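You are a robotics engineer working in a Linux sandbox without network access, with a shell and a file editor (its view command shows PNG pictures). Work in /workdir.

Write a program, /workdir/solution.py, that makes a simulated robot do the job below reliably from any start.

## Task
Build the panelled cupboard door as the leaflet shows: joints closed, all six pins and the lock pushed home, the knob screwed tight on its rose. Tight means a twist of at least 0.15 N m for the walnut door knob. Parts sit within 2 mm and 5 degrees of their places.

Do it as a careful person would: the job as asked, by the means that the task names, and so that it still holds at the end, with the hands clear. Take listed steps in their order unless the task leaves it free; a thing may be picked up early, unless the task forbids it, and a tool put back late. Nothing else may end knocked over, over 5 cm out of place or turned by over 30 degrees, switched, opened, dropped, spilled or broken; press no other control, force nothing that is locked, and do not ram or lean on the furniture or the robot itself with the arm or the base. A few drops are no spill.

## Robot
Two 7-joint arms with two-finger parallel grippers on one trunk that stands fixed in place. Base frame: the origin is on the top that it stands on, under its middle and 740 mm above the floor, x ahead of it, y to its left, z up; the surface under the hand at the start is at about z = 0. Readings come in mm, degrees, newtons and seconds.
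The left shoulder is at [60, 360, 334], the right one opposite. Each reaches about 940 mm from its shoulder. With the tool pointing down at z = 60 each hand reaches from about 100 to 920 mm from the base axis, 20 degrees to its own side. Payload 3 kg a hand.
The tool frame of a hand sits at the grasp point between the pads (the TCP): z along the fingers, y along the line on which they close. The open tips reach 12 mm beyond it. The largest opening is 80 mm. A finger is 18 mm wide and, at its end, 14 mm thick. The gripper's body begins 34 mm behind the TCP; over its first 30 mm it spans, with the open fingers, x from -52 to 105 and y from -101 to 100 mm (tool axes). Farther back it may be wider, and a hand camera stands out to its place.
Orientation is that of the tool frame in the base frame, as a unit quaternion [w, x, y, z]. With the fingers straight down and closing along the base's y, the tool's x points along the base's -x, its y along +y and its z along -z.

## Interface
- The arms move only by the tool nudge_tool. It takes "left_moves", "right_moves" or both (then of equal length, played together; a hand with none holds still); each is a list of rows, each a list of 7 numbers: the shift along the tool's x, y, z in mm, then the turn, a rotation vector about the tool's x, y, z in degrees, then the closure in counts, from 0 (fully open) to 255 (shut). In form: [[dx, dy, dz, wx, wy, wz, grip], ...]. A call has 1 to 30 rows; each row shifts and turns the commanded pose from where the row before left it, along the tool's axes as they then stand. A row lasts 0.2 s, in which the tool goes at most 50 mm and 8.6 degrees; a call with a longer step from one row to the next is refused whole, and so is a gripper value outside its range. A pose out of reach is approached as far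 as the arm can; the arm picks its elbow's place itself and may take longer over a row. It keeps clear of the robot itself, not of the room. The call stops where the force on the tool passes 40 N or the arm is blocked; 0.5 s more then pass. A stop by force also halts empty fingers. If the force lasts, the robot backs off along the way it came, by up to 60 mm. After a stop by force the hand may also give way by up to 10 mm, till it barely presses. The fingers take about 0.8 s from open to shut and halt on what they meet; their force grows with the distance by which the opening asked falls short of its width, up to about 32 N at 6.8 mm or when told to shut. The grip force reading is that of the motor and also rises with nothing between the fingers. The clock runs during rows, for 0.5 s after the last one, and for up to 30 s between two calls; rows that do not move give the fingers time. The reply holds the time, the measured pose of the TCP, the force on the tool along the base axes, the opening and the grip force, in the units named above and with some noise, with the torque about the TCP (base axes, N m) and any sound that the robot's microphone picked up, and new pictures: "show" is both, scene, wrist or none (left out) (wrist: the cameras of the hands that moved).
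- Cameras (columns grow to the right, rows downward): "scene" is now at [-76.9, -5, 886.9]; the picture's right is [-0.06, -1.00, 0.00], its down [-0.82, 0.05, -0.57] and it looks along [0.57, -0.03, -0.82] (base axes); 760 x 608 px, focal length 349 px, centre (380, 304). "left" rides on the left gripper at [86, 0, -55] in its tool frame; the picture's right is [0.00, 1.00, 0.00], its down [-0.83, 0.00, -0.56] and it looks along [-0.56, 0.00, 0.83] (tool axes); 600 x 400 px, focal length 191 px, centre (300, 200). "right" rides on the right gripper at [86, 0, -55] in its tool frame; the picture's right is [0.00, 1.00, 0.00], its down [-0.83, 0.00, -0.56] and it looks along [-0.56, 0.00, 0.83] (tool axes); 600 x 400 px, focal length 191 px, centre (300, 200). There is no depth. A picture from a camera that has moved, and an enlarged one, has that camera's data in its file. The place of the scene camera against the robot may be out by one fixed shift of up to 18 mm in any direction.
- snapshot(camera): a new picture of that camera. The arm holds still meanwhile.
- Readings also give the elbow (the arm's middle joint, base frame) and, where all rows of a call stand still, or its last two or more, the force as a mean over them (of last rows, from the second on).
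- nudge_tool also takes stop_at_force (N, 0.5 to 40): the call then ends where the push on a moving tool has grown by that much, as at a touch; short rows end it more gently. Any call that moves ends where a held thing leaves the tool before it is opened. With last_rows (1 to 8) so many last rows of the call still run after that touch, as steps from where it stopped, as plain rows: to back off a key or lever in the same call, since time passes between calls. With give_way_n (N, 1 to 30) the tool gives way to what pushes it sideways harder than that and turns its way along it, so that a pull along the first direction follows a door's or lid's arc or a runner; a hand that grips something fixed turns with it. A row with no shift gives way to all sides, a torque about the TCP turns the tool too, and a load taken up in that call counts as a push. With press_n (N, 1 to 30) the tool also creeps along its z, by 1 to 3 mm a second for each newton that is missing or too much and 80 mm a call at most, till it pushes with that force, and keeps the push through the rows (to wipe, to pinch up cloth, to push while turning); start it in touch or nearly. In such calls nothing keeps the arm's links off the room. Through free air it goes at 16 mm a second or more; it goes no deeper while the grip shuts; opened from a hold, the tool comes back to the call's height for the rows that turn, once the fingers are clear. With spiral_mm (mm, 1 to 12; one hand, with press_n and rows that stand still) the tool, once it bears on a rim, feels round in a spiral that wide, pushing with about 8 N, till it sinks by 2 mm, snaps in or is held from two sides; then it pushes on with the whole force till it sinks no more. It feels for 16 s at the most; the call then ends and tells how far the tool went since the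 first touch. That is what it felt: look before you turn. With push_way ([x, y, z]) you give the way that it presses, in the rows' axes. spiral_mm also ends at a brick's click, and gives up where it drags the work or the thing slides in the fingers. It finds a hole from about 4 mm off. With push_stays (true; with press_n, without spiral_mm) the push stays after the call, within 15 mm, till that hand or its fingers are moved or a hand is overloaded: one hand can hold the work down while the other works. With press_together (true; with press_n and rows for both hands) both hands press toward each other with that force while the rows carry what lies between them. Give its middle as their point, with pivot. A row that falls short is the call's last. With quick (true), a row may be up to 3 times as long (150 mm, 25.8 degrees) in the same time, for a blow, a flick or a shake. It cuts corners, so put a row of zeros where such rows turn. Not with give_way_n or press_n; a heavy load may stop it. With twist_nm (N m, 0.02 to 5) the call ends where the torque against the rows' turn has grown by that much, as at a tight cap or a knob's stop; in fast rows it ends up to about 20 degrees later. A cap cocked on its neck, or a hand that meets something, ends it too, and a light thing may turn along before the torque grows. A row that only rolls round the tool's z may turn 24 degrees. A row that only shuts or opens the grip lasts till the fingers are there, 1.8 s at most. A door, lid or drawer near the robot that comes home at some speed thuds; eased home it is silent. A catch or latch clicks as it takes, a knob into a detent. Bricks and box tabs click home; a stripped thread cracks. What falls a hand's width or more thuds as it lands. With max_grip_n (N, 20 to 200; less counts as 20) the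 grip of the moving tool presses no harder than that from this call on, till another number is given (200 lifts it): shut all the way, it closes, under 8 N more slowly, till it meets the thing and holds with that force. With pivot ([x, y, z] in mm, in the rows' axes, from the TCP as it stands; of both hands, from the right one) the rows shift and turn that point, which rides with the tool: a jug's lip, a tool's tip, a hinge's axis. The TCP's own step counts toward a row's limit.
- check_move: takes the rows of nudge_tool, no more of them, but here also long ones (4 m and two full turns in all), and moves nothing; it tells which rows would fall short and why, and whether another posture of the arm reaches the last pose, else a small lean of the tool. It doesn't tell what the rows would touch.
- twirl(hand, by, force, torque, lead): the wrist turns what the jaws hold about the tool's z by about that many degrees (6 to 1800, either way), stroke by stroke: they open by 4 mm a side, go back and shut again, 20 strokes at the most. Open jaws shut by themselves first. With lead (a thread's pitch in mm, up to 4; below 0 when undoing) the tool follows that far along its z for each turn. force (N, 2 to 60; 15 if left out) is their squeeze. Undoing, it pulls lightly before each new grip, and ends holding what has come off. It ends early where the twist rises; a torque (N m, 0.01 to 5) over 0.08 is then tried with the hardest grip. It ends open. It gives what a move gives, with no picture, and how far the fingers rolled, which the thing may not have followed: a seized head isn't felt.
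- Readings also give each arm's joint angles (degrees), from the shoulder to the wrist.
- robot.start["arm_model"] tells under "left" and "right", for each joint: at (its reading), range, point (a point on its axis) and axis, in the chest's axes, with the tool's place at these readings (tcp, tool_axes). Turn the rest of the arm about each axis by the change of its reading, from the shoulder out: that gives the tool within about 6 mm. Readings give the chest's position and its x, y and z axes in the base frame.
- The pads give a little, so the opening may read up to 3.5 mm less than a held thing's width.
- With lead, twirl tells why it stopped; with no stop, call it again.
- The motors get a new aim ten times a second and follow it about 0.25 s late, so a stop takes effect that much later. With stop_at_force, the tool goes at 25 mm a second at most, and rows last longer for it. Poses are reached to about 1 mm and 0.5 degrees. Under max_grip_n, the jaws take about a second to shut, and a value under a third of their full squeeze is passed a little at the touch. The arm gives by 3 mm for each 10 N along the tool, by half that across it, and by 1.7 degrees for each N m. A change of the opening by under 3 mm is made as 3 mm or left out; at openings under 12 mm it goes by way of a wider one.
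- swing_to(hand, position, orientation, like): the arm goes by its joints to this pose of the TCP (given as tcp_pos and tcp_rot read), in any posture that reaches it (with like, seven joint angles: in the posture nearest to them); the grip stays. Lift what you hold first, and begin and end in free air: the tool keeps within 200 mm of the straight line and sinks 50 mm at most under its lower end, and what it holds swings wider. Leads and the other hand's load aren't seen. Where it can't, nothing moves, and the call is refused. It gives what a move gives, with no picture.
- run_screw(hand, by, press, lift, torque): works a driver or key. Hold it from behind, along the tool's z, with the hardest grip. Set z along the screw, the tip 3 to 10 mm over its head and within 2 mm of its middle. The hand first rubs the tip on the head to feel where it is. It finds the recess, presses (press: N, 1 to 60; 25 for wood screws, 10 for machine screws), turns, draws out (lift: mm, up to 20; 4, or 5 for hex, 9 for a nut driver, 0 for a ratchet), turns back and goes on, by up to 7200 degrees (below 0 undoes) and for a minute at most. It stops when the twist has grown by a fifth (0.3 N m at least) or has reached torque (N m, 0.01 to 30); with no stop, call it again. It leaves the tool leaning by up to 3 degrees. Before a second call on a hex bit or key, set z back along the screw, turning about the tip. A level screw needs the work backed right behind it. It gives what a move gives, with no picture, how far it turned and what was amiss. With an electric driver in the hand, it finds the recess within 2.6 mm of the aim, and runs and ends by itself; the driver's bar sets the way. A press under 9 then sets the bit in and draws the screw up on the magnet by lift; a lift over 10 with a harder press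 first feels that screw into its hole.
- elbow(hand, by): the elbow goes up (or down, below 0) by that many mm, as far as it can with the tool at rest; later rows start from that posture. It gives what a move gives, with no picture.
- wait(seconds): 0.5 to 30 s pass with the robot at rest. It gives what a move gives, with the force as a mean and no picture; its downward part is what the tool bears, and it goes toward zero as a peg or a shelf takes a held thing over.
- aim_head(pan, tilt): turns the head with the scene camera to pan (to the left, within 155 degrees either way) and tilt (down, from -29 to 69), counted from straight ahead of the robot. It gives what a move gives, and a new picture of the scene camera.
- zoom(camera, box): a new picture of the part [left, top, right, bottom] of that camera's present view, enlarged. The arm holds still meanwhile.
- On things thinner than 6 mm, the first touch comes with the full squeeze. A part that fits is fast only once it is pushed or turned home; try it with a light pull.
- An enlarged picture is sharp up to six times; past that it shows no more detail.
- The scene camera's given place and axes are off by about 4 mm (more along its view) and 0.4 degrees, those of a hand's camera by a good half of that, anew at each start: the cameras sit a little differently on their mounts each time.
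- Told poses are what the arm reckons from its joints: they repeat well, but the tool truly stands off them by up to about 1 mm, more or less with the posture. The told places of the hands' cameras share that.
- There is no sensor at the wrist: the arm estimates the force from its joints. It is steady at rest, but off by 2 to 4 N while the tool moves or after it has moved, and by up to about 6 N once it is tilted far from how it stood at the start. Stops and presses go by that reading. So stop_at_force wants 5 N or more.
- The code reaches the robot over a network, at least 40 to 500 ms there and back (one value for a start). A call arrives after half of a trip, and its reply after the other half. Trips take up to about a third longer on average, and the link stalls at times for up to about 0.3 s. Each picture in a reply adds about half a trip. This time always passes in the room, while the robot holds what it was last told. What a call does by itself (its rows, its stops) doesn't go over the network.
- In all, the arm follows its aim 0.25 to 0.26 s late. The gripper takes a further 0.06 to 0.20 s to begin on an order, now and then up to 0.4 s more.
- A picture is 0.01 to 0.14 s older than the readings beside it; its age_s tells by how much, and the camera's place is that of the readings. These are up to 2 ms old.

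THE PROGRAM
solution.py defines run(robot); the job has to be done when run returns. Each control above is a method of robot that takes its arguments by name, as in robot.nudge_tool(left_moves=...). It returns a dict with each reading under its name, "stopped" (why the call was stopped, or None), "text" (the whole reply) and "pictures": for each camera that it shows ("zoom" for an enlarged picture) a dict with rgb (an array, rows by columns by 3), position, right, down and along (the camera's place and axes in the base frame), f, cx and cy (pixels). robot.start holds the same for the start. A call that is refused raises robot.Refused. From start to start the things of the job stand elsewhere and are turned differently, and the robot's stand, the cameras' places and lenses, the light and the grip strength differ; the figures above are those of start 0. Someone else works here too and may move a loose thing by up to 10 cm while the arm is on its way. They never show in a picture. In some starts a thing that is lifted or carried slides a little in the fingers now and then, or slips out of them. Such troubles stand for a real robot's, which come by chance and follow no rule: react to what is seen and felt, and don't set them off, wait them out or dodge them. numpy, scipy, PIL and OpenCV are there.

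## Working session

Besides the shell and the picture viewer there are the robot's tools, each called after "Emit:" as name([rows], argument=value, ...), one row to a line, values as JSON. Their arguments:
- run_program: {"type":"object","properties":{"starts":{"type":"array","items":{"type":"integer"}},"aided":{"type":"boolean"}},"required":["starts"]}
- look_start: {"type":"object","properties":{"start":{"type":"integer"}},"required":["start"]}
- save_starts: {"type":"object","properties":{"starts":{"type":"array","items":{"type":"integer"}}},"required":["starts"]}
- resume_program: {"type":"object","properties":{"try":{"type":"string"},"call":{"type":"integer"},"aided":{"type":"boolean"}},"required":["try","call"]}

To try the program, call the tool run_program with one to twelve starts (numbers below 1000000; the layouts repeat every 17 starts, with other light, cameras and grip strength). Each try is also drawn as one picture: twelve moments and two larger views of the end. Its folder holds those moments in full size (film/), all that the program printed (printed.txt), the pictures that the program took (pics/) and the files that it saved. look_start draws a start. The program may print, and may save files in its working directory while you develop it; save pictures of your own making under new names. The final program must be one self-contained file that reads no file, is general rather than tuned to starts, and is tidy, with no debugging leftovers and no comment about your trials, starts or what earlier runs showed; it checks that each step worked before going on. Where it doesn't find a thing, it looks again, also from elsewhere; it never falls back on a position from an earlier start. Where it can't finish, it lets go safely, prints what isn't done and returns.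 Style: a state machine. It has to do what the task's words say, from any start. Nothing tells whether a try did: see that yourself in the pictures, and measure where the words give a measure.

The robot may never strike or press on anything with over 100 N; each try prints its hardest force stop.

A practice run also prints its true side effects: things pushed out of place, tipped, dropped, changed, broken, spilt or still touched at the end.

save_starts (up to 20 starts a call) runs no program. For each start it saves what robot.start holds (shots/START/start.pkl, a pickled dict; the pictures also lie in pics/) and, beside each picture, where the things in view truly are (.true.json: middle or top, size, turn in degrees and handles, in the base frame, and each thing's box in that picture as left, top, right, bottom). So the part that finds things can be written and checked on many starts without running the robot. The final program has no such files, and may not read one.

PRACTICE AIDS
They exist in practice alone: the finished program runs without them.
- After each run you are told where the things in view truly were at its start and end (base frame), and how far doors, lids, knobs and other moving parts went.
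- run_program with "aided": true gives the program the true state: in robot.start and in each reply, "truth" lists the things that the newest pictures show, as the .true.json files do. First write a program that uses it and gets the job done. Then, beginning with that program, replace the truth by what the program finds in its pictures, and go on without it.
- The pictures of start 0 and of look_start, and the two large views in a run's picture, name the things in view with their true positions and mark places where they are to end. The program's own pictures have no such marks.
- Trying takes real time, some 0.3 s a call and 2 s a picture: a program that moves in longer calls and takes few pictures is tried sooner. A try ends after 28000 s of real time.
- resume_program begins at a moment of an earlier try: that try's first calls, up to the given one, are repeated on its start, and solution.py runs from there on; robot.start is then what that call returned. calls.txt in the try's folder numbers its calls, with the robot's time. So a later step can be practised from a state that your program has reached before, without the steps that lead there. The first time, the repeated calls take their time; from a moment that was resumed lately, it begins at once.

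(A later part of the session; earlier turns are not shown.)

```bash
cd /workdir && cat src/e_bench.py && sed -n 1,300p src/f_job.py
```

```text
# ---------------------------------------------------------------------------
# The bench: what is where, how it can be taken and where there is room
# ---------------------------------------------------------------------------

SAFE_Z = 54.0  # above everything that stands on the board
PLAY = 7.0  # the jaws open this much wider than a part
EASEL = Pose([110, 0, 0], turn(LEFT * -30)) @ box([0], np.linspace(-225, 225, 31), np.linspace(0, 315, 22))


def jaws_level(shape, pose):
    """The pose into which level jaws turn a part that they close on."""
    if pose.tilt < (45 if shape.round else 3):
        rot = turn(UP * pose.yaw)
    else:
        along, across = pose.rot.T[[2, 1] if shape.round else [1, 0] if shape is CLOSING else [0, 1]]
        level = unit(np.cross(UP, along))
        level = level if level @ across > 0 else -level
        rot = turn(unit(np.cross(across, level)) * angle_between(across, level)) @ pose.rot
    return Pose(pose @ shape.middle - rot @ shape.middle, rot)


def grips(shape):
    """Hand poses in a part's frame, each with what speaks against it."""
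    height = GRIP_HEIGHT.get(shape, 15.0)
    if shape.round:
        return [(0, tool(0, 0, height, yaw)) for yaw in range(0, 360, 15 if shape is LOCK else 30)]
    across = flat(0, 0, 0, 90 if shape is CLOSING else 0)
    return [(abs(offset) / 30 + abs(tilt) / 15, across @ tool(offset, 0, height, yaw, tilt))
            for offset in (0, 17, -17, 28, -28) for yaw in (0, 180) for tilt in (0, 20, -20)]


class Bench:
    """The door's frame, the easel, the places of the parts and the parts that still lie about."""

    def __init__(self):
        self.door = None
        self.easel = np.zeros((0, 3))
        self.places = leaflet()
        self.loose = []
        self.refuted = []

    @property
    def board(self):
        return self.door @ BOARD_IN_DOOR

    def place_of(self, shape):
        return next(place for place in self.places if place.shape is shape)

    def built(self):
        return [Fit(place.shape, self.door @ place.at, 1.0) for place in self.places if place.at]

    def obstacles(self, but=None):
        if not self.door:
            return self.easel
        things = [Fit(shape, self.door @ pose) for shape, pose in FIXTURES] + self.built() + self.loose
        return np.vstack([self.easel] + [thing.pose @ thing.shape.bulk for thing in things if thing is not but])

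    def on_board(self, points, margin=0.0):
        return np.all(np.abs(self.board.inv @ points)[:, :2] < BOARD.corners[:, :2].max(axis=0) + margin, axis=1)

    def headroom(self, points):
        """How high the lowest of the points is above the board or the table."""
        return np.min(points[:, 2] - BOARD_Z * self.on_board(points, 12))

    def clearance(self, arm, hand, boxes, obstacles):
        forearm = length(self.easel[:, None] - arm.forearm(hand)).min(initial=np.inf) - 85
        return min(gap(obstacles[length(obstacles - hand.pos) < 330], hand, boxes), forearm)

    def grasps(self, thing):
        """Cost, hand pose and grip of each way to take a thing with the fingertips clear of the ground."""
        pose, boxes = jaws_level(thing.shape, thing.pose), hand_boxes(thing.shape.width + PLAY)
        for cost, grip in grips(thing.shape):
            hand = pose @ grip
            hand = hand.moved(UP * max(0, 0.8 - self.headroom(hand @ boxes[0])))
            if hand.axis[2] < -0.5 and self.headroom(hand @ np.vstack(boxes[1:])) > 2:
                yield cost, hand, pose.inv @ hand

    def blockers(self, place, but):
        return [thing for thing in self.loose
                if thing is not but and gap(thing.pose @ thing.shape.bulk, self.door, place.room) < 0]

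    def spots(self, thing):
        """Poses on the board, in the door's frame, that leave room all round and to work in; nearest first."""
        shape, now = thing.shape, self.door.inv @ thing.pose
        obstacles, rooms = self.obstacles(thing), [one for place in self.places if not place.done for one in place.room]
        poses = [flat(x, y, BOARD_Z, yaw) for x in range(-20, 261, 20) for y in range(-400, 401, 25)
                 for yaw in ((0,) if shape.round else (0, 90))]
        for pose in sorted(poses, key=lambda pose: length(pose.pos - now.pos) + 0.5 * length(pose.pos - BOARD_IN_DOOR.pos)):
            if (length(pose.pos - now.pos) > 40 and self.on_board(self.door @ pose @ shape.corners, -8).all()
                    and gap(pose @ shape.bulk, Pose(), rooms) > 12 and gap(obstacles, self.door @ pose, [shape.corners]) > 26):
                yield pose

    def shoves(self, thing):
        """Short shifts over the board that bring a thing no nearer to any other."""
        obstacles, outline = self.obstacles(thing), [thing.shape.corners]
        least = min(gap(obstacles, thing.pose, outline) - 1, 4)
        for far, yaw in itertools.product((15, 30, 45, 60), range(0, 360, 45)):
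            shift = turn(UP * (thing.pose.yaw + yaw)) @ AHEAD * far
            if (self.on_board(grown(thing.pose.pos[None] + shift, 20)).all()
                    and all(gap(obstacles, thing.pose.moved(share * shift), outline) > least for share in (0.25, 0.5, 0.75, 1))):
                yield shift

    def take_stock(self, views):
        """Find the parts that are not yet built in."""
        zones = [self.board @ flat(x, y) for x in span(125) for y in (-375, -125, 125, 375)]
        self.loose = []
        for shape, wanted in Counter(place.shape for place in self.places if not place.at).items():
            known = self.built() + self.loose + [thing for thing in self.refuted if thing.shape is shape]
            self.loose += locate(views, shape, zones, 130, (STORED_AT.get(shape, BOARD_Z),), wanted, known)


# ---------------------------------------------------------------------------
# The state machine
# ---------------------------------------------------------------------------

MAX_SETBACKS, MAX_STEPS = 10, 90  # for each place
BOARD_SPREAD = (30, 30, 20, 0.5, 0.5, 8)
WIDE_REACHES = (6, 5, 4, 3, 2, 1.2, 0.8)
POKES = np.vstack([np.zeros(3), circle(1.1, 0, count=6), circle(2.2, 0, count=12)])
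KNOB_TWIST, KNOB_LEAD = 0.25, 0.8


class State(Enum):
    FIND_BOARD = auto()
    CALIBRATE = auto()
    SURVEY = auto()
    CHOOSE = auto()
    LOOK_AROUND = auto()
    MAKE_ROOM = auto()
    EXAMINE = auto()
    GRASP = auto()
    CARRY = auto()
    SET_DOWN = auto()
    INSPECT = auto()
    GUIDE = auto()
    PUSH = auto()
    PRESS = auto()
    SCREW = auto()
    SQUARE_UP = auto()
    RECOVER = auto()
    FINISH = auto()
    END = auto()


@dataclass
class Errand:
    """A loose thing that is to be brought to one of some poses in the door's frame."""
    thing: Fit
    goals: list
    place: Place = None  # none if it is only put aside or back
    grip: Pose = None  # the hand in the thing's frame, while it is held
    returning: bool = False


@dataclass
class Course:
    """Hand poses for an arm to go through, and what they are to bring about."""
    cost: float
    hands: list
    grip: Pose = None
    goal: Pose = None
    arm: Arm = None


class Builder:
    """Each state is a method that does one step, checks it and returns the next state."""

    def __init__(self, robot):
        readings = dict(robot.start)
        self.robot, self.bench, self.scene = robot, Bench(), Camera()
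        self.arms = [Arm(robot, side, readings) for side in ("left", "right")]
        self.calibrated = False
        self.overview = self.place = self.errand = self.course = self.trouble = None

    def run(self):
        state, steps, setbacks = State.FIND_BOARD, Counter(), Counter()
        while state is not State.END:
            steps[self.place] += 1
            if state is not State.RECOVER and (steps[self.place] > MAX_STEPS or setbacks[self.place] > MAX_SETBACKS):
                state = State.FINISH if not self.holding() else State.RECOVER
            try:
                state = getattr(self, state.name.lower())()
            except (Setback, self.robot.Refused) as trouble:
                setbacks[self.place] += 1
                self.trouble = trouble
                state = State.END if setbacks[self.place] > MAX_SETBACKS + 3 else State.RECOVER
        missing = [place.name for place in self.bench.places if not place.done]
        print(f"Not done: {', '.join(missing)} (last trouble: {self.trouble})." if missing else "The door is built.")

    # -- Moving and looking ---------------------------------------------------

    def holding(self):
        return bool(self.errand and self.errand.grip and self.arm.holds(self.errand.thing.shape))

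    def travel(self, goal):
        """Go to the goal, or above it if it is low, by the lowest clear way; returns whether there is one."""
        arm, obstacles, boxes = self.arm, self.bench.obstacles(), hand_boxes(self.arm.opening)
        if self.holding():
            boxes.append(self.errand.grip.inv @ self.errand.thing.shape.corners)

        def above(pose, floor):
            return pose.moved(UP * max(0, floor - (pose @ np.vstack(boxes))[:, 2].min()))

        start, goal = arm.pose, above(goal, SAFE_Z)
        for extra in (0, 18, 45, 90, 160, 240):
            ends = [above(pose, SAFE_Z + extra) for pose in (start, goal)]
            way = [end for end, pose in zip(ends, (start, goal)) if length(end.pos - pose.pos) > 1] + [goal]
            if all(self.bench.clearance(arm, pose, boxes, obstacles) > 5 for pose in arm.path(*ends, 30, 15)) and arm.reaches(*way):
                arm.move(*way, step=20 if self.holding() else 40)
                return True
        return False

    def go_above(self, goal):
        if not self.travel(goal):
            raise Setback(f"no clear way for the {self.arm.side} arm")

    def go_home(self):
        if length(self.arm.pose.pos - self.arm.home.pos) > 10:
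            self.go_above(self.arm.home)
            self.arm.raise_elbow()

    def use(self, arm):
        """Only one arm is out at a time."""
        if arm is not self.arm:
            self.go_home()
            self.arm = arm

    def best(self, courses, opening, but=None, arms=None):
        """The easiest of the courses that an arm can run with clear fingers, if there is one."""
        obstacles, boxes, rated = self.bench.obstacles(but), hand_boxes(opening), []
        for arm, course in itertools.product(arms or self.arms, courses):
            rolls = [arm.roll(hand) for hand in (arm.pose, *course.hands)]
            cost = course.cost + sum(map(arm.strain, course.hands)) + np.abs(np.diff(rolls)).sum() / 240 + 0.3 * (arm is not self.arm)
            if cost < np.inf:
                room = min(self.bench.clearance(arm, hand, boxes, obstacles) for hand in course.hands)
                if room > 1.5:
                    rated.append(Course(cost + max(0, 7 - room) / 3, course.hands, course.grip, course.goal, arm))
        for course in sorted(rated, key=lambda course: course.cost)[:12]:
            if course.arm.reaches(*(pose for hand in course.hands for pose in (hand.moved(UP * 50), hand, hand.moved(UP * 50)))):
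                return course
        return None

    def approach(self, hands, opening, arms=None):
        """Bring a hand above the easiest of some poses and return that pose."""
        course = self.best([Course(0, [hand.moved(UP * 35)]) for hand in hands], opening, arms=arms)
        if not course:
            raise Setback("a pose is out of reach")
        self.use(course.arm)
        hand = course.hands[0].moved(-UP * 35)
        self.go_above(hand)
        self.arm.grip(opening)
        return hand

    def descend(self, hand):
        level = hand.at_height((hand.pos[2] + self.arm.pose.pos[2]) / 2)
        if self.arm.move(level, hand, step=5, touch=TOUCH_N + 2) and self.arm.pose.pos[2] > hand.pos[2] + 2.5:
            raise Setback("the fingers met something on their way down")

    def observe(self, wish, shown, framed):
        """A picture of the `framed` points from about the wished hand pose, with the `shown` ones in sight."""
        arm, eye, options = self.arm, wish @ CAMERA_MOUNT.pos, []
        shifts = np.vstack([np.outer((0, 30, 60, 110), UP), circle(40, 0, count=8), circle(80, 40, count=8)])
        for shift, yaw, tilt in itertools.product(shifts, range(-150, 181, 30), (0, 20, -20)):
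            rot = tool(0, 0, 0, heading(wish) + yaw, tilt).rot
            hand = Pose(eye + shift - rot @ CAMERA_MOUNT.pos, rot)
            options.append((length(shift) / 40 + abs(yaw) / 60 + abs(tilt) / 15 + arm.strain(hand), hand))
        usable = (hand for cost, hand in sorted(options, key=lambda option: option[0]) if cost < np.inf and arm.would_show(hand, shown))
        if not any(self.travel(hand) for hand in itertools.islice(usable, 15)):
            raise Setback("no place to look from")
        return arm.look(framed)

    def tiles(self, board):
        """The two halves of the board, enlarged by the scene camera."""
        boxes = (zoom_box(self.overview, board @ rectangle(span(255), (-20 * side, 520 * side), 10)) for side in (1, -1))
        return [View(self.robot.zoom(camera="scene", box=one)["pictures"]["zoom"], self.scene) for one in boxes]

    def align(self, view, shape):
        """Take the door's frame from one of its stiles in a hand's picture."""
        stile = self.bench.place_of(shape)
        for thing in self.bench.built():
            if thing.shape.round:
                view.hide([thing.pose @ solid for solid in thing.shape.solids])
        expected = self.bench.door @ stile.at
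        seen = fit([view], shape, expected, (4, 4, 1.5, 0.5, 0.5, 2), WIDE_REACHES)
        if seen.support < 0.6:
            seen = max([seen, *locate([view], shape, [expected], 30)], key=lambda one: one.support)
        if seen.support < FOUND or abs(wrap(seen.pose.yaw - expected.yaw)) > 20:
            raise Setback(f"the {stile.name} is not where it was")
        self.bench.door = seen.pose.levelled(seen.pose.pos[2]) @ stile.at.inv

    def stile_under(self, place):
        return CLOSING if place.shape.round and place.home.pos[0] > 62 else HANGING

    # -- Finding things -------------------------------------------------------

    def find_board(self):
        """Find the board, which way round it lies, and the easel."""
        bench = self.bench
        for arm in self.arms:
            self.use(arm)
        self.go_home()
        for gaze in (None, (0, 55), (25, 50), (-25, 50)):
            if gaze:
                self.robot.aim_head(pan=gaze[0], tilt=gaze[1])
            self.overview = View(self.robot.snapshot(camera="scene")["pictures"]["scene"], self.scene)
            boards = locate([self.overview], BOARD, [flat(500, 0)], 400, (0,), spread=BOARD_SPREAD)
            if boards:
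                break
        else:
            raise Setback("the kit board is not in sight")
        tiles = self.tiles(boards[0].pose)
        board = fit(tiles, BOARD, boards[0].pose, BOARD_SPREAD, WIDE_REACHES[:5]).pose
        tiles[0].balance(board @ BOARD.cloud)
        self.register(board, board.levelled(0))
        doors = [board.levelled(0) @ way @ BOARD_IN_DOOR.inv for way in (Pose(), HALF_TURN)]
        bench.door = max(doors, key=lambda door: sum(fit(tiles, shape, door @ pose, (2,) * 6).support for shape, pose in FIXTURES[:2]))
        feet = locate([self.overview], EASEL_FOOT, [bench.door @ flat(-250, 0)], 250, (0,), spread=(30, 30, 1, 0.5, 0.5, 8))
        easels = [foot.pose if abs(wrap(foot.pose.yaw - bench.door.yaw)) < 90 else foot.pose @ HALF_TURN for foot in feet]
        # If the easel cannot be made out, all the room behind the board is left to it.
        bench.easel = np.vstack([pose @ EASEL for pose in easels or [bench.door @ flat(-185, y) for y in span(120)]])
        return State.SURVEY if self.calibrated else State.CALIBRATE

    def register(self, seen, true):
        """Correct the scene camera so that it sees the board where it truly is."""
        self.scene.correction = self.overview.told.inv @ true @ seen.inv @ self.overview.pose

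    def calibrate(self):
        """Learn how each hand's camera sits by looking at the hanging stile from four sides."""
        bench, board = self.bench, self.bench.board
        for arm in self.arms:
            self.use(arm)
            stile, fits = bench.door @ flat(0, 0, BOARD_Z), []
            for roll, height in ((135, 170), (45, 110), (-45, 170), (-135, 110)):
                spot = stile @ [40, 0, height - BOARD_Z]
                view = self.observe(tool(*spot, arm.easy_heading(spot) + roll * arm.sign),
                                    stile.pos[None], stile @ grown(HANGING.corners, 20 if fits else 50))
                if not fits:
                    view.balance(stile @ box(range(30, 110, 10), range(-100, 101, 10), [0]))
                fits += [one for one in locate([view], HANGING, [stile], 45) if abs(wrap(one.pose.yaw - stile.yaw)) < 20]
                stile = fits[-1].pose.levelled(BOARD_Z) if fits else stile
            if len(fits) < 3:
                raise Setback(f"the {arm.side} camera did not make out the hanging stile")
            for _ in range(2):
                arm.camera.correction, stile = camera_correction(fits, stile)
                fits = [fit([one.edges[0].view], HANGING, stile, (2, 2, 2, 1, 1, 1)) for one in fits]
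            bench.door = stile.at_height(0)
        self.register(board, bench.board)
        self.calibrated = True
        return State.FIND_BOARD

    def survey(self):
        """With the arms out of the way, see where the loose parts are."""
        self.go_home()
        tiles = self.tiles(self.bench.board)
        self.bench.take_stock(tiles)
        return State.CHOOSE

    def look_around(self):
        """The scene camera has missed a part: search the board and its surroundings with the hands' cameras."""
        bench, shape = self.bench, self.place.shape
        last = self.errand.thing.pose if self.errand else bench.board
        zones = [bench.board @ flat(x, y) for x in (-150, 0, 150) for y in (-400, -200, 0, 200, 400)]
        for zone in sorted(zones, key=lambda zone: length(zone.pos - last.pos)):
            arm = min(self.arms, key=lambda arm: abs(length(zone.pos - arm.shoulder) - 560) + 100 * (arm is not self.arm))
            self.use(arm)
            area = zone @ grown(np.zeros((1, 3)), 90 + shape.size)
            view = self.observe(tool(*zone.pos[:2], 200, arm.easy_heading(zone.pos)), zone @ grown(np.zeros((1, 3)), 60), area)
            things = locate([view], shape, [zone], 110, (BOARD_Z, DOOR_Z), known=bench.built() + bench.refuted)
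            if things:
                bench.loose += things
                return State.CHOOSE
        bench.refuted = []
        raise Setback(f"the {self.place.name} is nowhere to be seen")

    # -- Bringing a part to its place -----------------------------------------

    def plan(self, thing, goals, arms=None):
        """The best way to take a thing and bring it to one of the goals (or just to take it)."""
        courses = []
        for cost, hand, grip in self.bench.grasps(thing):
            courses += [Course(cost + 0.5 * thing.shape.round * abs((goal @ grip).rot[1, 0]),
                               [hand, (self.bench.door @ goal @ grip).moved(UP * 4)], grip, goal) for goal in goals]
            courses += [] if goals else [Course(cost, [hand], grip)]
        return self.best(courses, thing.shape.width + PLAY, thing, arms)

    def choose(self):
        """Decide what the leaflet's next place needs."""
        bench = self.bench
        self.place = place = next((place for place in bench.places if not place.done), None)
        if not place:
            return State.SQUARE_UP
        if place.at:
            return State.INSPECT
        things = [thing for thing in bench.loose if thing.shape is place.shape]
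        if not things:
            return State.LOOK_AROUND
        for thing in things:
            self.course = None if bench.blockers(place, thing) else self.plan(thing, place.goals)
            if self.course:
                self.errand = Errand(thing, place.goals, place)
                return State.EXAMINE
        self.errand = Errand((bench.blockers(place, things[0]) or things)[0], [])
        return State.MAKE_ROOM

    def make_room(self):
        """Put a thing aside that is in the way or lies awkwardly; if no finger fits beside it, shove it first."""
        bench, thing = self.bench, self.errand.thing
        if self.plan(thing, []):
```

```bash
cd /workdir && sed -n 300,600p src/f_job.py; cat dev/p/log.py; cat dev/build.py
```

```text
        if self.plan(thing, []):
            for spot in itertools.islice(bench.spots(thing), 0, 120, 4):
                goals = [spot @ flat(0, 0, 0, yaw) for yaw in range(0, 360, 30 if thing.shape.round else 180)]
                self.course = self.plan(thing, goals)
                if self.course:
                    self.errand = Errand(thing, goals)
                    return State.EXAMINE
        for shift in [] if thing.shape.round else bench.shoves(thing):
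            bench.loose.remove(thing)
            course = self.plan(Fit(thing.shape, thing.pose.moved(shift * (1 - 6 / length(shift)))), [])
            bench.loose.append(thing)
            if course:
                return self.shove(thing, shift)
        raise Setback("a part lies where it cannot be taken")

    def shove(self, thing, shift):
        """Draw a flat part along the board under the closed fingertips."""
        top = thing.pose @ [0, 0, WOOD] + UP * TIP
        hand = self.approach([tool(*top, thing.pose.yaw + yaw) for yaw in range(0, 360, 90)], 0)
        if abs(self.arm.feel(hand, -UP)) > 4:
            raise Setback("the part to be shoved is not under the fingers")
        self.arm.send(self.arm.rows([self.arm.pose.moved(shift)], 3, 8, 1), press_n=8)
        return State.SURVEY

    def find_again(self, views, thing):
        """Refine a thing's pose from close by."""
        shape, bench = thing.shape, self.bench
        floors = sorted({0, BOARD_Z, STORED_AT.get(shape, BOARD_Z), DOOR_Z}, key=lambda floor: abs(floor - thing.pose.pos[2]))
        others = bench.built() + [other for other in bench.loose if other is not thing]
        found = locate(views, shape, [thing.pose], 35, floors, known=others)
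        if not found:
            bench.refuted.append(Fit(shape, thing.pose, 1.0))
            raise Setback("a part is not where it was seen")
        pose = found[0].pose
        if pose.tilt > 3 and not shape.round:
            pose = fit(views, shape, pose, (8, 8, 8, 20, 20, 8)).pose
        alike = not shape.round and shape is not CLOSING
        thing.pose = pose @ HALF_TURN if alike and abs(wrap(pose.yaw - thing.pose.yaw)) > 90 else pose

    def find_groove(self, rail, hover, groove):
        """Look at both sides of a rail and turn its frame so that the groove is where the door has it."""
        striped = {1: 0.05, -1: 0.05}
        for side in striped:
            wish = hover.moved(rail.pose.rot @ [0, 115 * side, 0] - 40 * hover.rot[:, 0])
            view = self.observe(wish, rail.pose @ rail.shape.corners, rail.pose @ grown(rail.shape.corners, 20))
            self.find_again([view], rail)
            _, aside, above = rail.pose.inv @ view.pose.pos
            if side * aside - rail.shape.width / 2 > 0.25 * above:
                striped[side] = stripes(view, rail)
        if max(striped.values()) < 1.5 * min(striped.values()):
            raise Setback("the rail's groove could not be made out")
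        if max(striped, key=striped.get) != groove:
            rail.pose = rail.pose @ HALF_TURN

    def examine(self):
        """Look at the thing from close by, just before it is taken."""
        errand, thing, shape = self.errand, self.errand.thing, self.errand.thing.shape
        self.use(self.course.arm)

        def hover(turned=0.0):
            hand = self.course.hands[0]
            return tool(*hand.pos[:2], 105 if shape.round else 135, heading(hand) + turned)

        if errand.place and errand.place.groove:
            self.find_groove(thing, hover(), errand.place.groove)
            errand.goals = errand.goals[:1]
            self.course = self.plan(thing, errand.goals)
            if not self.course:
                return State.MAKE_ROOM
            self.use(self.course.arm)
        aside = [hover(-80 * np.sign(self.arm.roll(hover())))] if shape.round else []
        corners = thing.pose @ shape.corners
        views = [self.observe(wish, corners, grown(corners, 30)) for wish in (*aside, hover())][::-1]
        self.find_again(views, thing)
        if shape is LOCK and thing.pose.tilt < 45:
            thing.pose = thing.pose @ flat(0, 0, 0, slot_yaw(views, thing.pose) - thing.pose.yaw)
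        self.course = self.plan(thing, errand.goals, [self.arm])
        return State.GRASP if self.course else State.MAKE_ROOM

    def grasp(self):
        arm, errand, thing, hand = self.arm, self.errand, self.errand.thing, self.course.hands[0]
        arm.grip(thing.shape.width + PLAY)
        self.go_above(hand)
        self.descend(hand)
        arm.grip(0)
        if not arm.holds(thing.shape):
            raise Setback("the jaws did not close on the part")
        self.bench.loose.remove(thing)
        errand.goals = [self.course.goal]
        errand.grip = self.course.grip @ Pose((hand.inv @ arm.pose).pos * [1, 0, 1])
        return State.CARRY

    def carry(self):
        """Carry the thing above its goal, then see how it sits in the fingers and just where its hole is."""
        arm, errand, shape = self.arm, self.errand, self.errand.thing.shape
        self.go_above(self.bench.door @ errand.goals[0] @ errand.grip)
        if not self.holding():
            raise Setback("the part slipped out of the fingers")
        hand, held = arm.pose, arm.pose @ errand.grip.inv
        view = arm.look(grown(held @ shape.corners, 15))
        spread = (0.6, 0.3, 6, 1, 6, 1) if shape.round else (6, 0.5, 4, 1, 6, 1)
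        seen = max((fit([view], shape, held.moved(-UP * sunk), spread, WIDE_REACHES[2:], hand.rot) for sunk in (0, 4, 8)),
                   key=lambda one: one.support)
        slide = held.inv @ seen.pose
        if seen.support > 0.7 and (length(slide.pos) > 2 or length(turn_of(slide.rot)) > 3):
            errand.grip = seen.pose.inv @ hand
        if errand.place and shape.round:
            stile = self.stile_under(errand.place)
            view = arm.look(self.bench.door @ self.bench.place_of(stile).at @ grown(stile.corners, 8))
            view.hide([hand @ errand.grip.inv @ solid for solid in shape.solids])
            self.align(view, stile)
        return State.SET_DOWN

    def set_down(self):
        """Lower the thing until it is felt to bear; on the rim of a hole, try again a little aside."""
        arm, errand, place, shape = self.arm, self.errand, self.errand.place, self.errand.thing.shape
        hand = self.bench.door @ errand.goals[0] @ errand.grip
        enters = shape in STORED_AT or (place and shape.round)
        for shift in POKES if enters else POKES[:1]:
            clear = arm.pose.moved(UP * 3)
            arm.move(clear, hand.moved(shift).at_height(clear.pos[2]), step=10)
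            if arm.feel(hand.moved(shift), -UP) < (1.8 if enters else 3.5):
                break
        else:
            raise Setback("the part did not go down to its place")
        if place and shape.round and shape is not KNOB:
            arm.feel(arm.pose.at_height(hand.pos[2] + place.home.pos[2] - place.start.pos[2]), -UP, FIRM_N, 8)
        if not self.holding():
            raise Setback("the part slipped out of the fingers")
        errand.grip = None
        if place:
            place.at = place.home if shape.round else place.start
        if place and shape is KNOB:
            return State.SCREW
        arm.grip(shape.width + PLAY)
        return State.INSPECT if place else State.SURVEY

    # -- Getting a part home --------------------------------------------------

    def inspect(self):
        """See how far the part is from home, and what will get it there."""
        bench, place, shape = self.bench, self.place, self.place.shape
        stile, (x, y, _) = bench.place_of(self.stile_under(place)), place.home.pos
        stops = [(x, y, 100)] if shape.round else [(100, y / 2, 165), (place.start.pos[0] + 35, y, 70), (x, y, 70)]
        course = self.best([Course(0, [bench.door @ tool(*stop, yaw) for stop in stops]) for yaw in (0, 180)], 40)
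        if not course:
            raise Setback("the door is out of reach")
        self.use(course.arm)
        part = bench.door @ np.vstack([pose @ shape.corners for pose in (place.home, place.at)])
        both = np.vstack([part, bench.door @ stile.at @ stile.shape.corners])
        view = self.observe(course.hands[0], part if shape.round else both, grown(both, 10))
        in_sight = view.open.copy()
        self.align(view, stile.shape)
        view.open = in_sight
        seen = self.find_sunk(view) if shape.round else self.find_in_lane(view)
        if seen.support < FOUND:
            place.at = None
            raise Setback(f"the {place.name} is not at its place")
        place.at = bench.door.inv @ seen.pose
        out, aside, high = place.at.pos - place.home.pos
        if shape is KNOB and not place.tight:
            return State.SCREW
        if shape.round and high > 1.5:
            return State.PRESS
        if not shape.round and out + abs(np.radians(place.at.yaw)) * 90 * (shape is CLOSING) > (1.0 if shape is PANEL else 0.8):
            grippable = {PANEL: out > 70, CLOSING: out > 24 and abs(aside) > 0.5}.get(shape, True)
            return State.GUIDE if grippable else State.PUSH
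        place.done = True
        return State.CHOOSE if shape is PIN else State.SURVEY

    def find_sunk(self, view):
        place = self.place
        view.floor = DOOR_Z + (3 if place.shape is KNOB else -1)
        starts = (self.bench.door @ place.home.moved(UP * high) for high in (0, 3, 6, 9, 12))
        return max((fit([view], place.shape, start, (0.4, 0.4, 4, 1, 1, 1), (2, 2, 1.2, 0.8)) for start in starts),
                   key=lambda one: one.support)

    def find_in_lane(self, view):
        place, door = self.place, self.bench.door
        for other in self.bench.places:
            if other.done and not other.shape.round and other.shape is not PANEL and place.shape is not CLOSING:
                view.hide([door @ other.at @ solid for solid in other.shape.solids])
        starts = (door @ place.home.moved(AHEAD * out) for out in np.arange(0, place.start.pos[0] - place.home.pos[0] + 8, 6))
        return max((fit([view], place.shape, start, (6, 3, 0.7, 0.5, 0.5, 3), WIDE_REACHES[2:], door.rot) for start in starts),
                   key=lambda one: one.evidence)

    def guide(self):
        """Take the part where it lies, line it up and slide it toward home as far as the fingers can follow."""
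        arm, place, shape, door = self.arm, self.place, self.place.shape, self.bench.door
        grip = {PANEL: flat(25, 0), CLOSING: flat(0, 17, 0, 90)}.get(shape, Pose()) @ tool(0, 0, GRIP_HEIGHT.get(shape, 15))
        lying = place.at.levelled(BOARD_Z)
        hand = self.approach([door @ lying @ grip @ way for way in (Pose(), HALF_TURN)], shape.width + PLAY, [arm])
        self.descend(hand)
        arm.grip(0)
        if not arm.holds(shape):
            raise Setback(f"the jaws did not close on the {place.name}")
        grip, inward = (door @ lying).inv @ hand, -door.rot[:, 0]
        end = place.home.moved(AHEAD * {PANEL: 57, CLOSING: 30}.get(shape, 0))
        back = place.start if abs(lying.pos[1] - end.pos[1]) > 2.5 or shape is CLOSING else lying
        try:
            for aside in (0, 0.9, -0.9, 1.8, -1.8):
                line = door @ end.moved(LEFT * aside) @ grip
                out = max((line.pos - arm.pose.pos) @ inward + 3 * bool(aside), back.pos[0] - end.pos[0] if not aside else 0)
                arm.move(line.moved(-inward * out), step=5, touch=TOUCH_N + 2)
                if arm.feel(line, inward, beyond=4 * (shape not in (PANEL, CLOSING))) < 3:
                    break
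        finally:
            arm.grip(shape.width + PLAY)
        return State.INSPECT

    def push_from(self, edge, y, z, opening, home, beyond):
        """Push toward the hanging stile with the fingers' edges, from behind `edge` to `home`."""
        door = self.bench.door
        hand = self.approach([door @ tool(edge + PAD + 7, y, z, yaw) for yaw in (0, 180)], opening, [self.arm])
        self.descend(hand)
        inward = -door.rot[:, 0]
        self.arm.feel(hand.moved(inward * (edge + 7 - home)), inward, beyond=beyond)
        self.arm.move(self.arm.pose.moved(-5 * inward))

    def push(self):
        place = self.place
        edge, home = ((pose @ place.shape.corners)[:, 0].max() for pose in (place.at, place.home))
        if place.shape is PANEL:
            self.push_from(edge, place.home.pos[1], 25, 20, home, 0)
        else:
            self.push_from(edge, 0, 26, FULL_OPENING, home, 4)
        return State.INSPECT

    def press(self):
        """Press a part home with the closed fingertips."""
        place = self.place
        if place.shape is KNOB:
            place.tight = False
            return State.SCREW
        top = self.bench.door @ place.home @ [0, 0, place.shape.height + TIP]
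        opening = 12 * (place.shape is ROSE)
        hand = self.approach([tool(*top, self.bench.door.yaw + yaw) for yaw in range(0, 360, 90)], opening, [self.arm])
        self.arm.feel(hand, -UP, FIRM_N + 7, 10)
        return State.INSPECT

    def screw(self):
        """Turn the knob down on its stud until the twist says that it is tight."""
        arm, place = self.arm, self.place
        if not arm.holds(KNOB):
            centre = self.bench.door @ place.at @ [0, 0, GRIP_HEIGHT[KNOB]]
            self.descend(self.approach([tool(*centre, self.bench.door.yaw + yaw) for yaw in (0, 180)], KNOB.width + PLAY, [arm]))
        for _ in range(6):
            arm.readings.update(self.robot.twirl(hand=arm.side, by=1800, force=15, torque=KNOB_TWIST, lead=KNOB_LEAD))
            if arm.readings["stopped"]:
                break
        arm.grip(KNOB.width + 14)
        place.tight = "rose to the torque" in (arm.readings["stopped"] or "")
        if not place.tight:
            raise Setback("the knob did not come tight")
        return State.INSPECT

    def square_up(self):
        """Turning the knob drags the door about: push it back against the fence."""
        edge = (self.bench.place_of(CLOSING).home @ CLOSING.corners)[:, 0].max()
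        self.use(self.arm)
        self.push_from(edge + 5, 10, 34, 20, edge, 8)
        return State.FINISH

    # -- When things go wrong, and at the end ---------------------------------

    def recover(self):
        """Put back what is still held, draw the hand clear and look at everything afresh."""
        arm, errand = self.arm, self.errand
        if self.holding() and not errand.returning:
            origin = self.bench.door.inv @ jaws_level(errand.thing.shape, errand.thing.pose)
            self.errand = Errand(errand.thing, [origin], grip=errand.grip, returning=True)
            return State.CARRY
        if self.holding():
            grip, errand.grip = errand.grip, None
            arm.feel(arm.pose.at_height(grip.pos[2]), -UP)
        if errand:
            errand.grip = None
        if arm.closure == 255:
            arm.grip(arm.opening + PLAY)
        return State.FIND_BOARD

    def finish(self):
        self.go_home()
        return State.END


def run(robot):
    Builder(robot).run()
import pickle,time,traceback
np.set_printoptions(precision=1,suppress=True,linewidth=200)
LOG=[];PICS=[];CUR={'state':'','truth':None,'b':None}
def say(*a):
    LOG.append(' '.join(str(x) for x in a))
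def ps(p): return f"[{p.pos[0]:.1f} {p.pos[1]:.1f} {p.pos[2]:.1f} y{p.yaw:.1f} t{p.tilt:.0f}]"
NAME={globals()[k]:k for k in 'HANGING CLOSING TOP_RAIL NARROW_RAIL WIDE_RAIL PANEL PIN PIN_HEAD ROSE LOCK KNOB BOARD EASEL_FOOT FENCE RACK'.split()}
class Tap:
    def __init__(s,robot): s.r=robot; s.start=robot.start; s.Refused=robot.Refused; s.rd=dict(robot.start); s.n=0
    def __getattr__(s,n):
        f=getattr(s.r,n)
        def g(**k):
            s.n+=1
            try: r=f(**k)
            except s.Refused as e: say('      REFUSED',n,str(e)[:200]); raise
            b=CUR['b']
            if n in('zoom','snapshot'):
                c=k['camera']; cam=b.scene if c=='scene' else b.arms[c=='right'].camera; d=b.bench.door
                PICS.append(dict(name=CUR['state'],hand=c,pic=list(r['pictures'].values())[0],w=s.rd.get(c+'_gripper_width'),truth=r.get('truth'),corr=(cam.correction.pos,cam.correction.rot),grey=cam.grey,door=d and (d.pos,d.rot)))
                say(f'      pic {len(PICS)-1} {c}')
            elif n=='check_move':
                if 'short' in r['text']: say('      check',list(k)[0][0],r['text'][:130].replace('\n',' '))
            else:
                s.rd.update(r); h=k.get('hand') or list(k)[0].split('_')[0]
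                if h in('left','right'):
                    w,x,y,z=r[h+'_tcp_rot']; P=Pose(r[h+'_tcp_pos'],Rotation.from_quat([x,y,z,w]).as_matrix()); d=b.bench.door; P=d.inv@P if d else P
                    ex=[l for l in r['text'].split('\n') if l and not l.startswith(('stops so','left_','right_','clock','chest','head','left joints','right joints','stopped in'))]
                    st=(r['stopped'] or ''); st='TOUCH' if 'as much as was asked' in st else st
                    say(f"      #{s.n} {n[:5]} {h[0]} {P.pos} y{heading(P):.0f} w{r[h+'_gripper_width']} g{r[h+'_gripper_force']:.0f} F{np.array(r[h+'_ft_force'])} j3={r[h+'_joint angles'][2]:.0f}",st[:120],' | '.join(ex)[:160])
            return r
        return g
_fit=fit
def fit(views,shape,start,*a,**k):
    f=_fit(views,shape,start,*a,**k)
    if CUR.get('depth',0)==0 and CUR['b'].bench.door: CUR['fits'].append(f)
    return f
_locate=locate
def locate(views,shape,*a,**k):
    CUR['depth']=1
    try: F=_locate(views,shape,*a,**k)
    finally: CUR['depth']=0
    d=CUR['b'].bench.door or Pose()
    say('    loc',NAME[shape],*[f"{f.support:.2f}{ps(d.inv@f.pose)}" for f in F])
    return F
def wrap_state(n):
    f=getattr(Builder,n)
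    def g(self):
        CUR['state']=n+' '+(self.place.name if self.place else ''); CUR['fits']=[]; t=time.process_time(); d0=self.bench.door
        say(f"{n.upper()} {self.place.name if self.place else ''} t={self.arm.readings['clock']:.0f} call={self.robot.n}")
        try: return f(self)
        except Exception as e:
            say('  SETBACK' if isinstance(e,Setback) else '  ERROR '+traceback.format_exc(),e); raise
        finally:
            d=self.bench.door
            for s in dict.fromkeys(x.shape for x in CUR['fits']):
                F=sorted((x for x in CUR['fits'] if x.shape is s),key=lambda x:-x.evidence)[:2]
                say('    fit',NAME[s],*[f"{x.support:.2f}/{x.evidence:.0f}{ps(d.inv@x.pose)}" for x in F])
            if d0 and d is not d0: say('    door moved',ps(d0.inv@d),'now',ps(d))
            if n in('choose','examine','make_room') and self.course and self.course.grip: say('    course',self.course.arm.side,f"{self.course.cost:.2f}",'grip',self.course.grip.pos,round(heading(self.course.grip)),'tilt',round(180-self.course.grip.tilt),'goal',self.course.goal and ps(self.course.goal))
            if n in('grasp','carry') and self.errand.grip: say('    grip',self.errand.grip.pos,round(180-self.errand.grip.tilt,1))
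            if n=='inspect' and self.place.at: say('    at',ps(self.place.at),'done' if self.place.done else '')
            if time.process_time()-t>2: say(f'    cpu {time.process_time()-t:.1f}')
            open('log.txt','w').write('\n'.join(LOG)+'\n')
    setattr(Builder,n,g)
for st in State:
    if st is not State.END: wrap_state(st.name.lower())
def run(robot):
    b=CUR['b']=Builder(Tap(robot)); t=time.time()
    try: b.run()
    finally:
        pickle.dump(PICS,open('pics.pkl','wb')); last=''
        for l in LOG:
            if l[0]!=' ': last=l
            if 'SETBACK' in l or 'ERROR' in l: print(last,'->',l.strip()[:400 if 'ERROR' in l else 90])
        print(f"clock {b.arm.readings['clock']:.0f} calls {b.robot.n} pics {len(PICS)} real {time.time()-t:.0f} cpu {time.process_time():.0f}")
"""build.py [upto] [extra files...] -> solution.py"""
import sys,glob,os
upto=sys.argv[1] if len(sys.argv)>1 else 'z'
s=''.join(open(f).read() for f in sorted(glob.glob('/workdir/src/*.py')) if os.path.basename(f)[0]<=upto)
for f in sys.argv[2:]: s+='\n\n'+open(f).read()
open('/workdir/solution.py','w').write(s)
compile(s,'solution.py','exec'); print(len(s.split('\n')),'lines')
```

```bash
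cd /workdir && grep -v "pic [0-9]" runs/018_start0/log.txt | grep -n "^[A-Z]" | sed -n 1,200p | cut -c1-80 | awk '{printf "%s; ", $0} END {print ""}'
```

```text
1:FIND_BOARD  t=0 call=0; 6:CALIBRATE  t=6 call=7; 27:FIND_BOARD  t=55 call=34; 36:SURVEY  t=65 call=40; 47:CHOOSE  t=65 call=42; 49:EXAMINE narrow rail t=65 call=43; 53:GRASP narrow rail t=84 call=47; 59:CARRY narrow rail t=94 call=52; 63:SET_DOWN narrow rail t=98 call=55; 68:INSPECT narrow rail t=108 call=59; 74:GUIDE narrow rail t=111 call=63; 82:INSPECT narrow rail t=126 call=72; 88:SURVEY narrow rail t=130 call=76; 99:CHOOSE narrow rail t=136 call=80; 101:EXAMINE top rail t=136 call=81; 109:GRASP top rail t=159 call=92; 115:CARRY top rail t=169 call=97; 119:SET_DOWN top rail t=176 call=100; 124:INSPECT top rail t=185 call=104; 130:GUIDE top rail t=188 call=108; 138:INSPECT top rail t=204 call=117; 144:SURVEY top rail t=208 call=121; 155:CHOOSE top rail t=216 call=126; 157:EXAMINE wide rail t=216 call=127; 165:GRASP wide rail t=237 call=138; 171:CARRY wide rail t=246 call=143; 176:SET_DOWN wide rail t=256 call=147; 181:INSPECT wide rail t=266 call=151; 187:GUIDE wide rail t=269 call=155; 195:INSPECT wide rail t=285 call=164; 201:SURVEY wide rail t=288 call=168; 210:CHOOSE wide rail t=295 call=172; 212:EXAMINE upper panel t=295 call=173; 216:GRASP upper panel t=304 call=177; 222:CARRY upper panel t=314 call=182; 226:SET_DOWN upper panel t=321 call=185; 231:INSPECT upper panel t=331 call=189; 237:GUIDE upper panel t=334 call=193; 247:INSPECT upper panel t=355 call=204; 253:PUSH upper panel t=358 call=208; 260:INSPECT upper panel t=374 call=216; 266:PUSH upper panel t=377 call=220; 271:INSPECT upper panel t=387 call=226; 277:SURVEY upper panel t=390 call=230; 287:CHOOSE upper panel t=397 call=235; 289:EXAMINE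 lower panel t=397 call=236; 293:GRASP lower panel t=408 call=240; 299:CARRY lower panel t=418 call=245; 303:SET_DOWN lower panel t=424 call=248; 308:INSPECT lower panel t=432 call=252; 314:GUIDE lower panel t=436 call=256; 328:INSPECT lower panel t=461 call=271; 334:PUSH lower panel t=464 call=275; 341:INSPECT lower panel t=479 call=283; 347:PUSH lower panel t=482 call=287; 352:INSPECT lower panel t=493 call=293; 358:SURVEY lower panel t=496 call=297; 366:CHOOSE lower panel t=501 call=301; 368:EXAMINE closing stile t=501 call=302; 372:GRASP closing stile t=510 call=306; 378:CARRY closing stile t=521 call=311; 382:SET_DOWN closing stile t=528 call=314; 387:INSPECT closing stile t=537 call=318; 393:GUIDE closing stile t=542 call=322; 400:INSPECT closing stile t=557 call=330; 406:PUSH closing stile t=562 call=334; 413:INSPECT closing stile t=576 call=342; 419:SURVEY closing stile t=579 call=346; 426:CHOOSE closing stile t=588 call=351; 428:EXAMINE pin 1 t=588 call=352; 434:GRASP pin 1 t=600 call=359; 440:CARRY pin 1 t=611 call=364; 446:SET_DOWN pin 1 t=617 call=368; 452:INSPECT pin 1 t=629 call=373; 458:CHOOSE pin 1 t=632 call=377; 460:EXAMINE pin 2 t=632 call=378; 465:GRASP pin 2 t=641 call=385; 470:CARRY pin 2 t=648 call=389; 476:SET_DOWN pin 2 t=654 call=393; 482:INSPECT pin 2 t=667 call=398; 488:CHOOSE pin 2 t=670 call=402; 490:EXAMINE pin 3 t=670 call=403; 495:GRASP pin 3 t=679 call=410; 500:CARRY pin 3 t=686 call=414; 506:SET_DOWN pin 3 t=690 call=418; 512:INSPECT pin 3 t=703 call=423; 518:CHOOSE pin 3 t=706 call=427; 520:EXAMINE pin 4 t=706 call=428; 525:GRASP pin 4 t=715 call=435; 530:CARRY pin 4 t=722 call=439; 536:SET_DOWN pin 4 t=728 call=443; 542:RECOVER pin 4 t=739 call=447; 543:CARRY pin 4 t=739 call=447; 547:RECOVER pin 4 t=744 call=449; 550:FIND_BOARD pin 4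 t=748 call=451; 558:SURVEY pin 4 t=753 call=456; 563:CHOOSE pin 4 t=753 call=458; 565:EXAMINE pin 4 t=753 call=459; 571:GRASP pin 4 t=767 call=466; 577:CARRY pin 4 t=778 call=471; 583:SET_DOWN pin 4 t=783 call=475; 589:INSPECT pin 4 t=796 call=480; 595:CHOOSE pin 4 t=798 call=484; 597:EXAMINE pin 5 t=798 call=485; 602:GRASP pin 5 t=808 call=492; 607:CARRY pin 5 t=815 call=496; 613:SET_DOWN pin 5 t=820 call=500; 619:INSPECT pin 5 t=832 call=505; 625:CHOOSE pin 5 t=834 call=509; 627:EXAMINE pin 6 t=834 call=510; 632:GRASP pin 6 t=844 call=517; 637:CARRY pin 6 t=851 call=521; 643:SET_DOWN pin 6 t=854 call=525; 649:RECOVER pin 6 t=865 call=529; 650:CARRY pin 6 t=865 call=529; 654:RECOVER pin 6 t=869 call=531; 657:FIND_BOARD pin 6 t=873 call=533; 665:SURVEY pin 6 t=877 call=538; 670:CHOOSE pin 6 t=877 call=540; 672:EXAMINE pin 6 t=877 call=541; 677:GRASP pin 6 t=891 call=548; 683:CARRY pin 6 t=899 call=553; 689:SET_DOWN pin 6 t=903 call=557; 695:INSPECT pin 6 t=915 call=562; 701:CHOOSE pin 6 t=918 call=566; 702:MAKE_ROOM rose t=918 call=566; 704:RECOVER rose t=918 call=566; 705:FIND_BOARD rose t=918 call=566; 714:SURVEY rose t=924 call=572; 718:CHOOSE rose t=924 call=574; 719:MAKE_ROOM rose t=924 call=574; 721:RECOVER rose t=924 call=574; 722:FIND_BOARD rose t=924 call=574; 729:SURVEY rose t=924 call=577; 733:CHOOSE rose t=924 call=579; 734:MAKE_ROOM rose t=924 call=579; 736:RECOVER rose t=924 call=579; 737:FIND_BOARD rose t=924 call=579; 744:SURVEY rose t=924 call=582; 748:CHOOSE rose t=924 call=584; 749:MAKE_ROOM rose t=924 call=584; 751:RECOVER rose t=924 call=584; 752:FIND_BOARD rose t=924 call=584; 759:SURVEY rose t=924 call=587; 763:CHOOSE rose t=924 call=589; 764:MAKE_ROOM rose t=924 call=589; 766:RECOVER rose t=924 call=589; 767:FIND_BOARD rose t=924 call=589; 774:SURVEY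 rose t=924 call=592; 778:CHOOSE rose t=924 call=594; 779:MAKE_ROOM rose t=924 call=594; 781:RECOVER rose t=924 call=594; 782:FIND_BOARD rose t=924 call=594; 789:SURVEY rose t=924 call=597; 793:CHOOSE rose t=924 call=599; 794:MAKE_ROOM rose t=924 call=599; 796:RECOVER rose t=924 call=599; 797:FIND_BOARD rose t=924 call=599; 804:SURVEY rose t=924 call=602; 808:CHOOSE rose t=924 call=604; 809:MAKE_ROOM rose t=924 call=604; 811:RECOVER rose t=924 call=604; 812:FIND_BOARD rose t=924 call=604; 819:SURVEY rose t=924 call=607; 824:CHOOSE rose t=924 call=609; 825:LOOK_AROUND rose t=924 call=609; 828:CHOOSE rose t=973 call=612; 829:MAKE_ROOM rose t=973 call=612; 831:EXAMINE rose t=973 call=614; 835:MAKE_ROOM rose t=982 call=620; 837:RECOVER rose t=982 call=620; 838:FIND_BOARD rose t=982 call=620; 847:SURVEY rose t=989 call=626; 852:CHOOSE rose t=989 call=628; 853:LOOK_AROUND rose t=989 call=628; 856:CHOOSE rose t=1000 call=631; 857:MAKE_ROOM rose t=1000 call=631; 859:RECOVER rose t=1000 call=631; 860:FIND_BOARD rose t=1000 call=631; 868:SURVEY rose t=1005 call=636; 873:CHOOSE rose t=1005 call=638; 874:LOOK_AROUND rose t=1005 call=638; 877:CHOOSE rose t=1015 call=641; 878:MAKE_ROOM rose t=1015 call=641; 880:EXAMINE rose t=1015 call=643; 884:MAKE_ROOM rose t=1024 call=649; 886:RECOVER rose t=1024 call=649; 887:FINISH rose t=1024 call=649; 
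```

```bash
cd /workdir && ls runs/018_start0; sed -n 1,60p runs/018_start0/calls.txt | cut -c1-150
```

```text
calls.txt
film
film.png
log.txt
pics
pics.pkl
printed.txt
solution.py
1 0.2 s check_move
2 1.9 s nudge_tool
3 2.3 s check_move
4 6.0 s nudge_tool
5 6.4 s snapshot
6 7.2 s zoom
7 7.8 s zoom
8 8.7 s check_move
9 12.6 s nudge_tool
10 13.0 s zoom
11 13.7 s check_move
12 17.2 s nudge_tool
13 17.6 s zoom
14 18.4 s check_move
15 21.9 s nudge_tool
16 22.3 s zoom
17 23.1 s check_move
18 26.7 s nudge_tool
19 27.1 s zoom
20 27.9 s check_move
21 34.6 s nudge_tool
22 36.2 s elbow
23 36.6 s check_move
24 41.4 s nudge_tool
25 41.8 s zoom
26 42.5 s check_move
27 46.0 s nudge_tool
28 46.4 s zoom
29 47.1 s check_move
30 50.6 s nudge_tool
31 51.0 s zoom
32 51.7 s check_move
33 55.2 s nudge_tool
34 55.6 s zoom
35 56.4 s check_move
36 63.1 s nudge_tool
37 64.7 s elbow
38 65.0 s snapshot
39 65.8 s zoom
40 66.4 s zoom
41 67.3 s zoom
42 67.9 s zoom
43 80.8 s check_move
44 81.2 s check_move
45 84.5 s nudge_tool
46 85.0 s zoom
47 86.0 s check_move
48 87.5 s nudge_tool
49 87.9 s check_move
50 89.4 s nudge_tool
51 92.7 s nudge_tool
52 94.0 s nudge_tool
53 94.4 s check_move
54 98.5 s nudge_tool
55 98.9 s zoom
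56 100.8 s nudge_tool
57 103.8 s nudge_tool
58 106.2 s nudge_tool
59 107.5 s nudge_tool
60 108.0 s check_move
```

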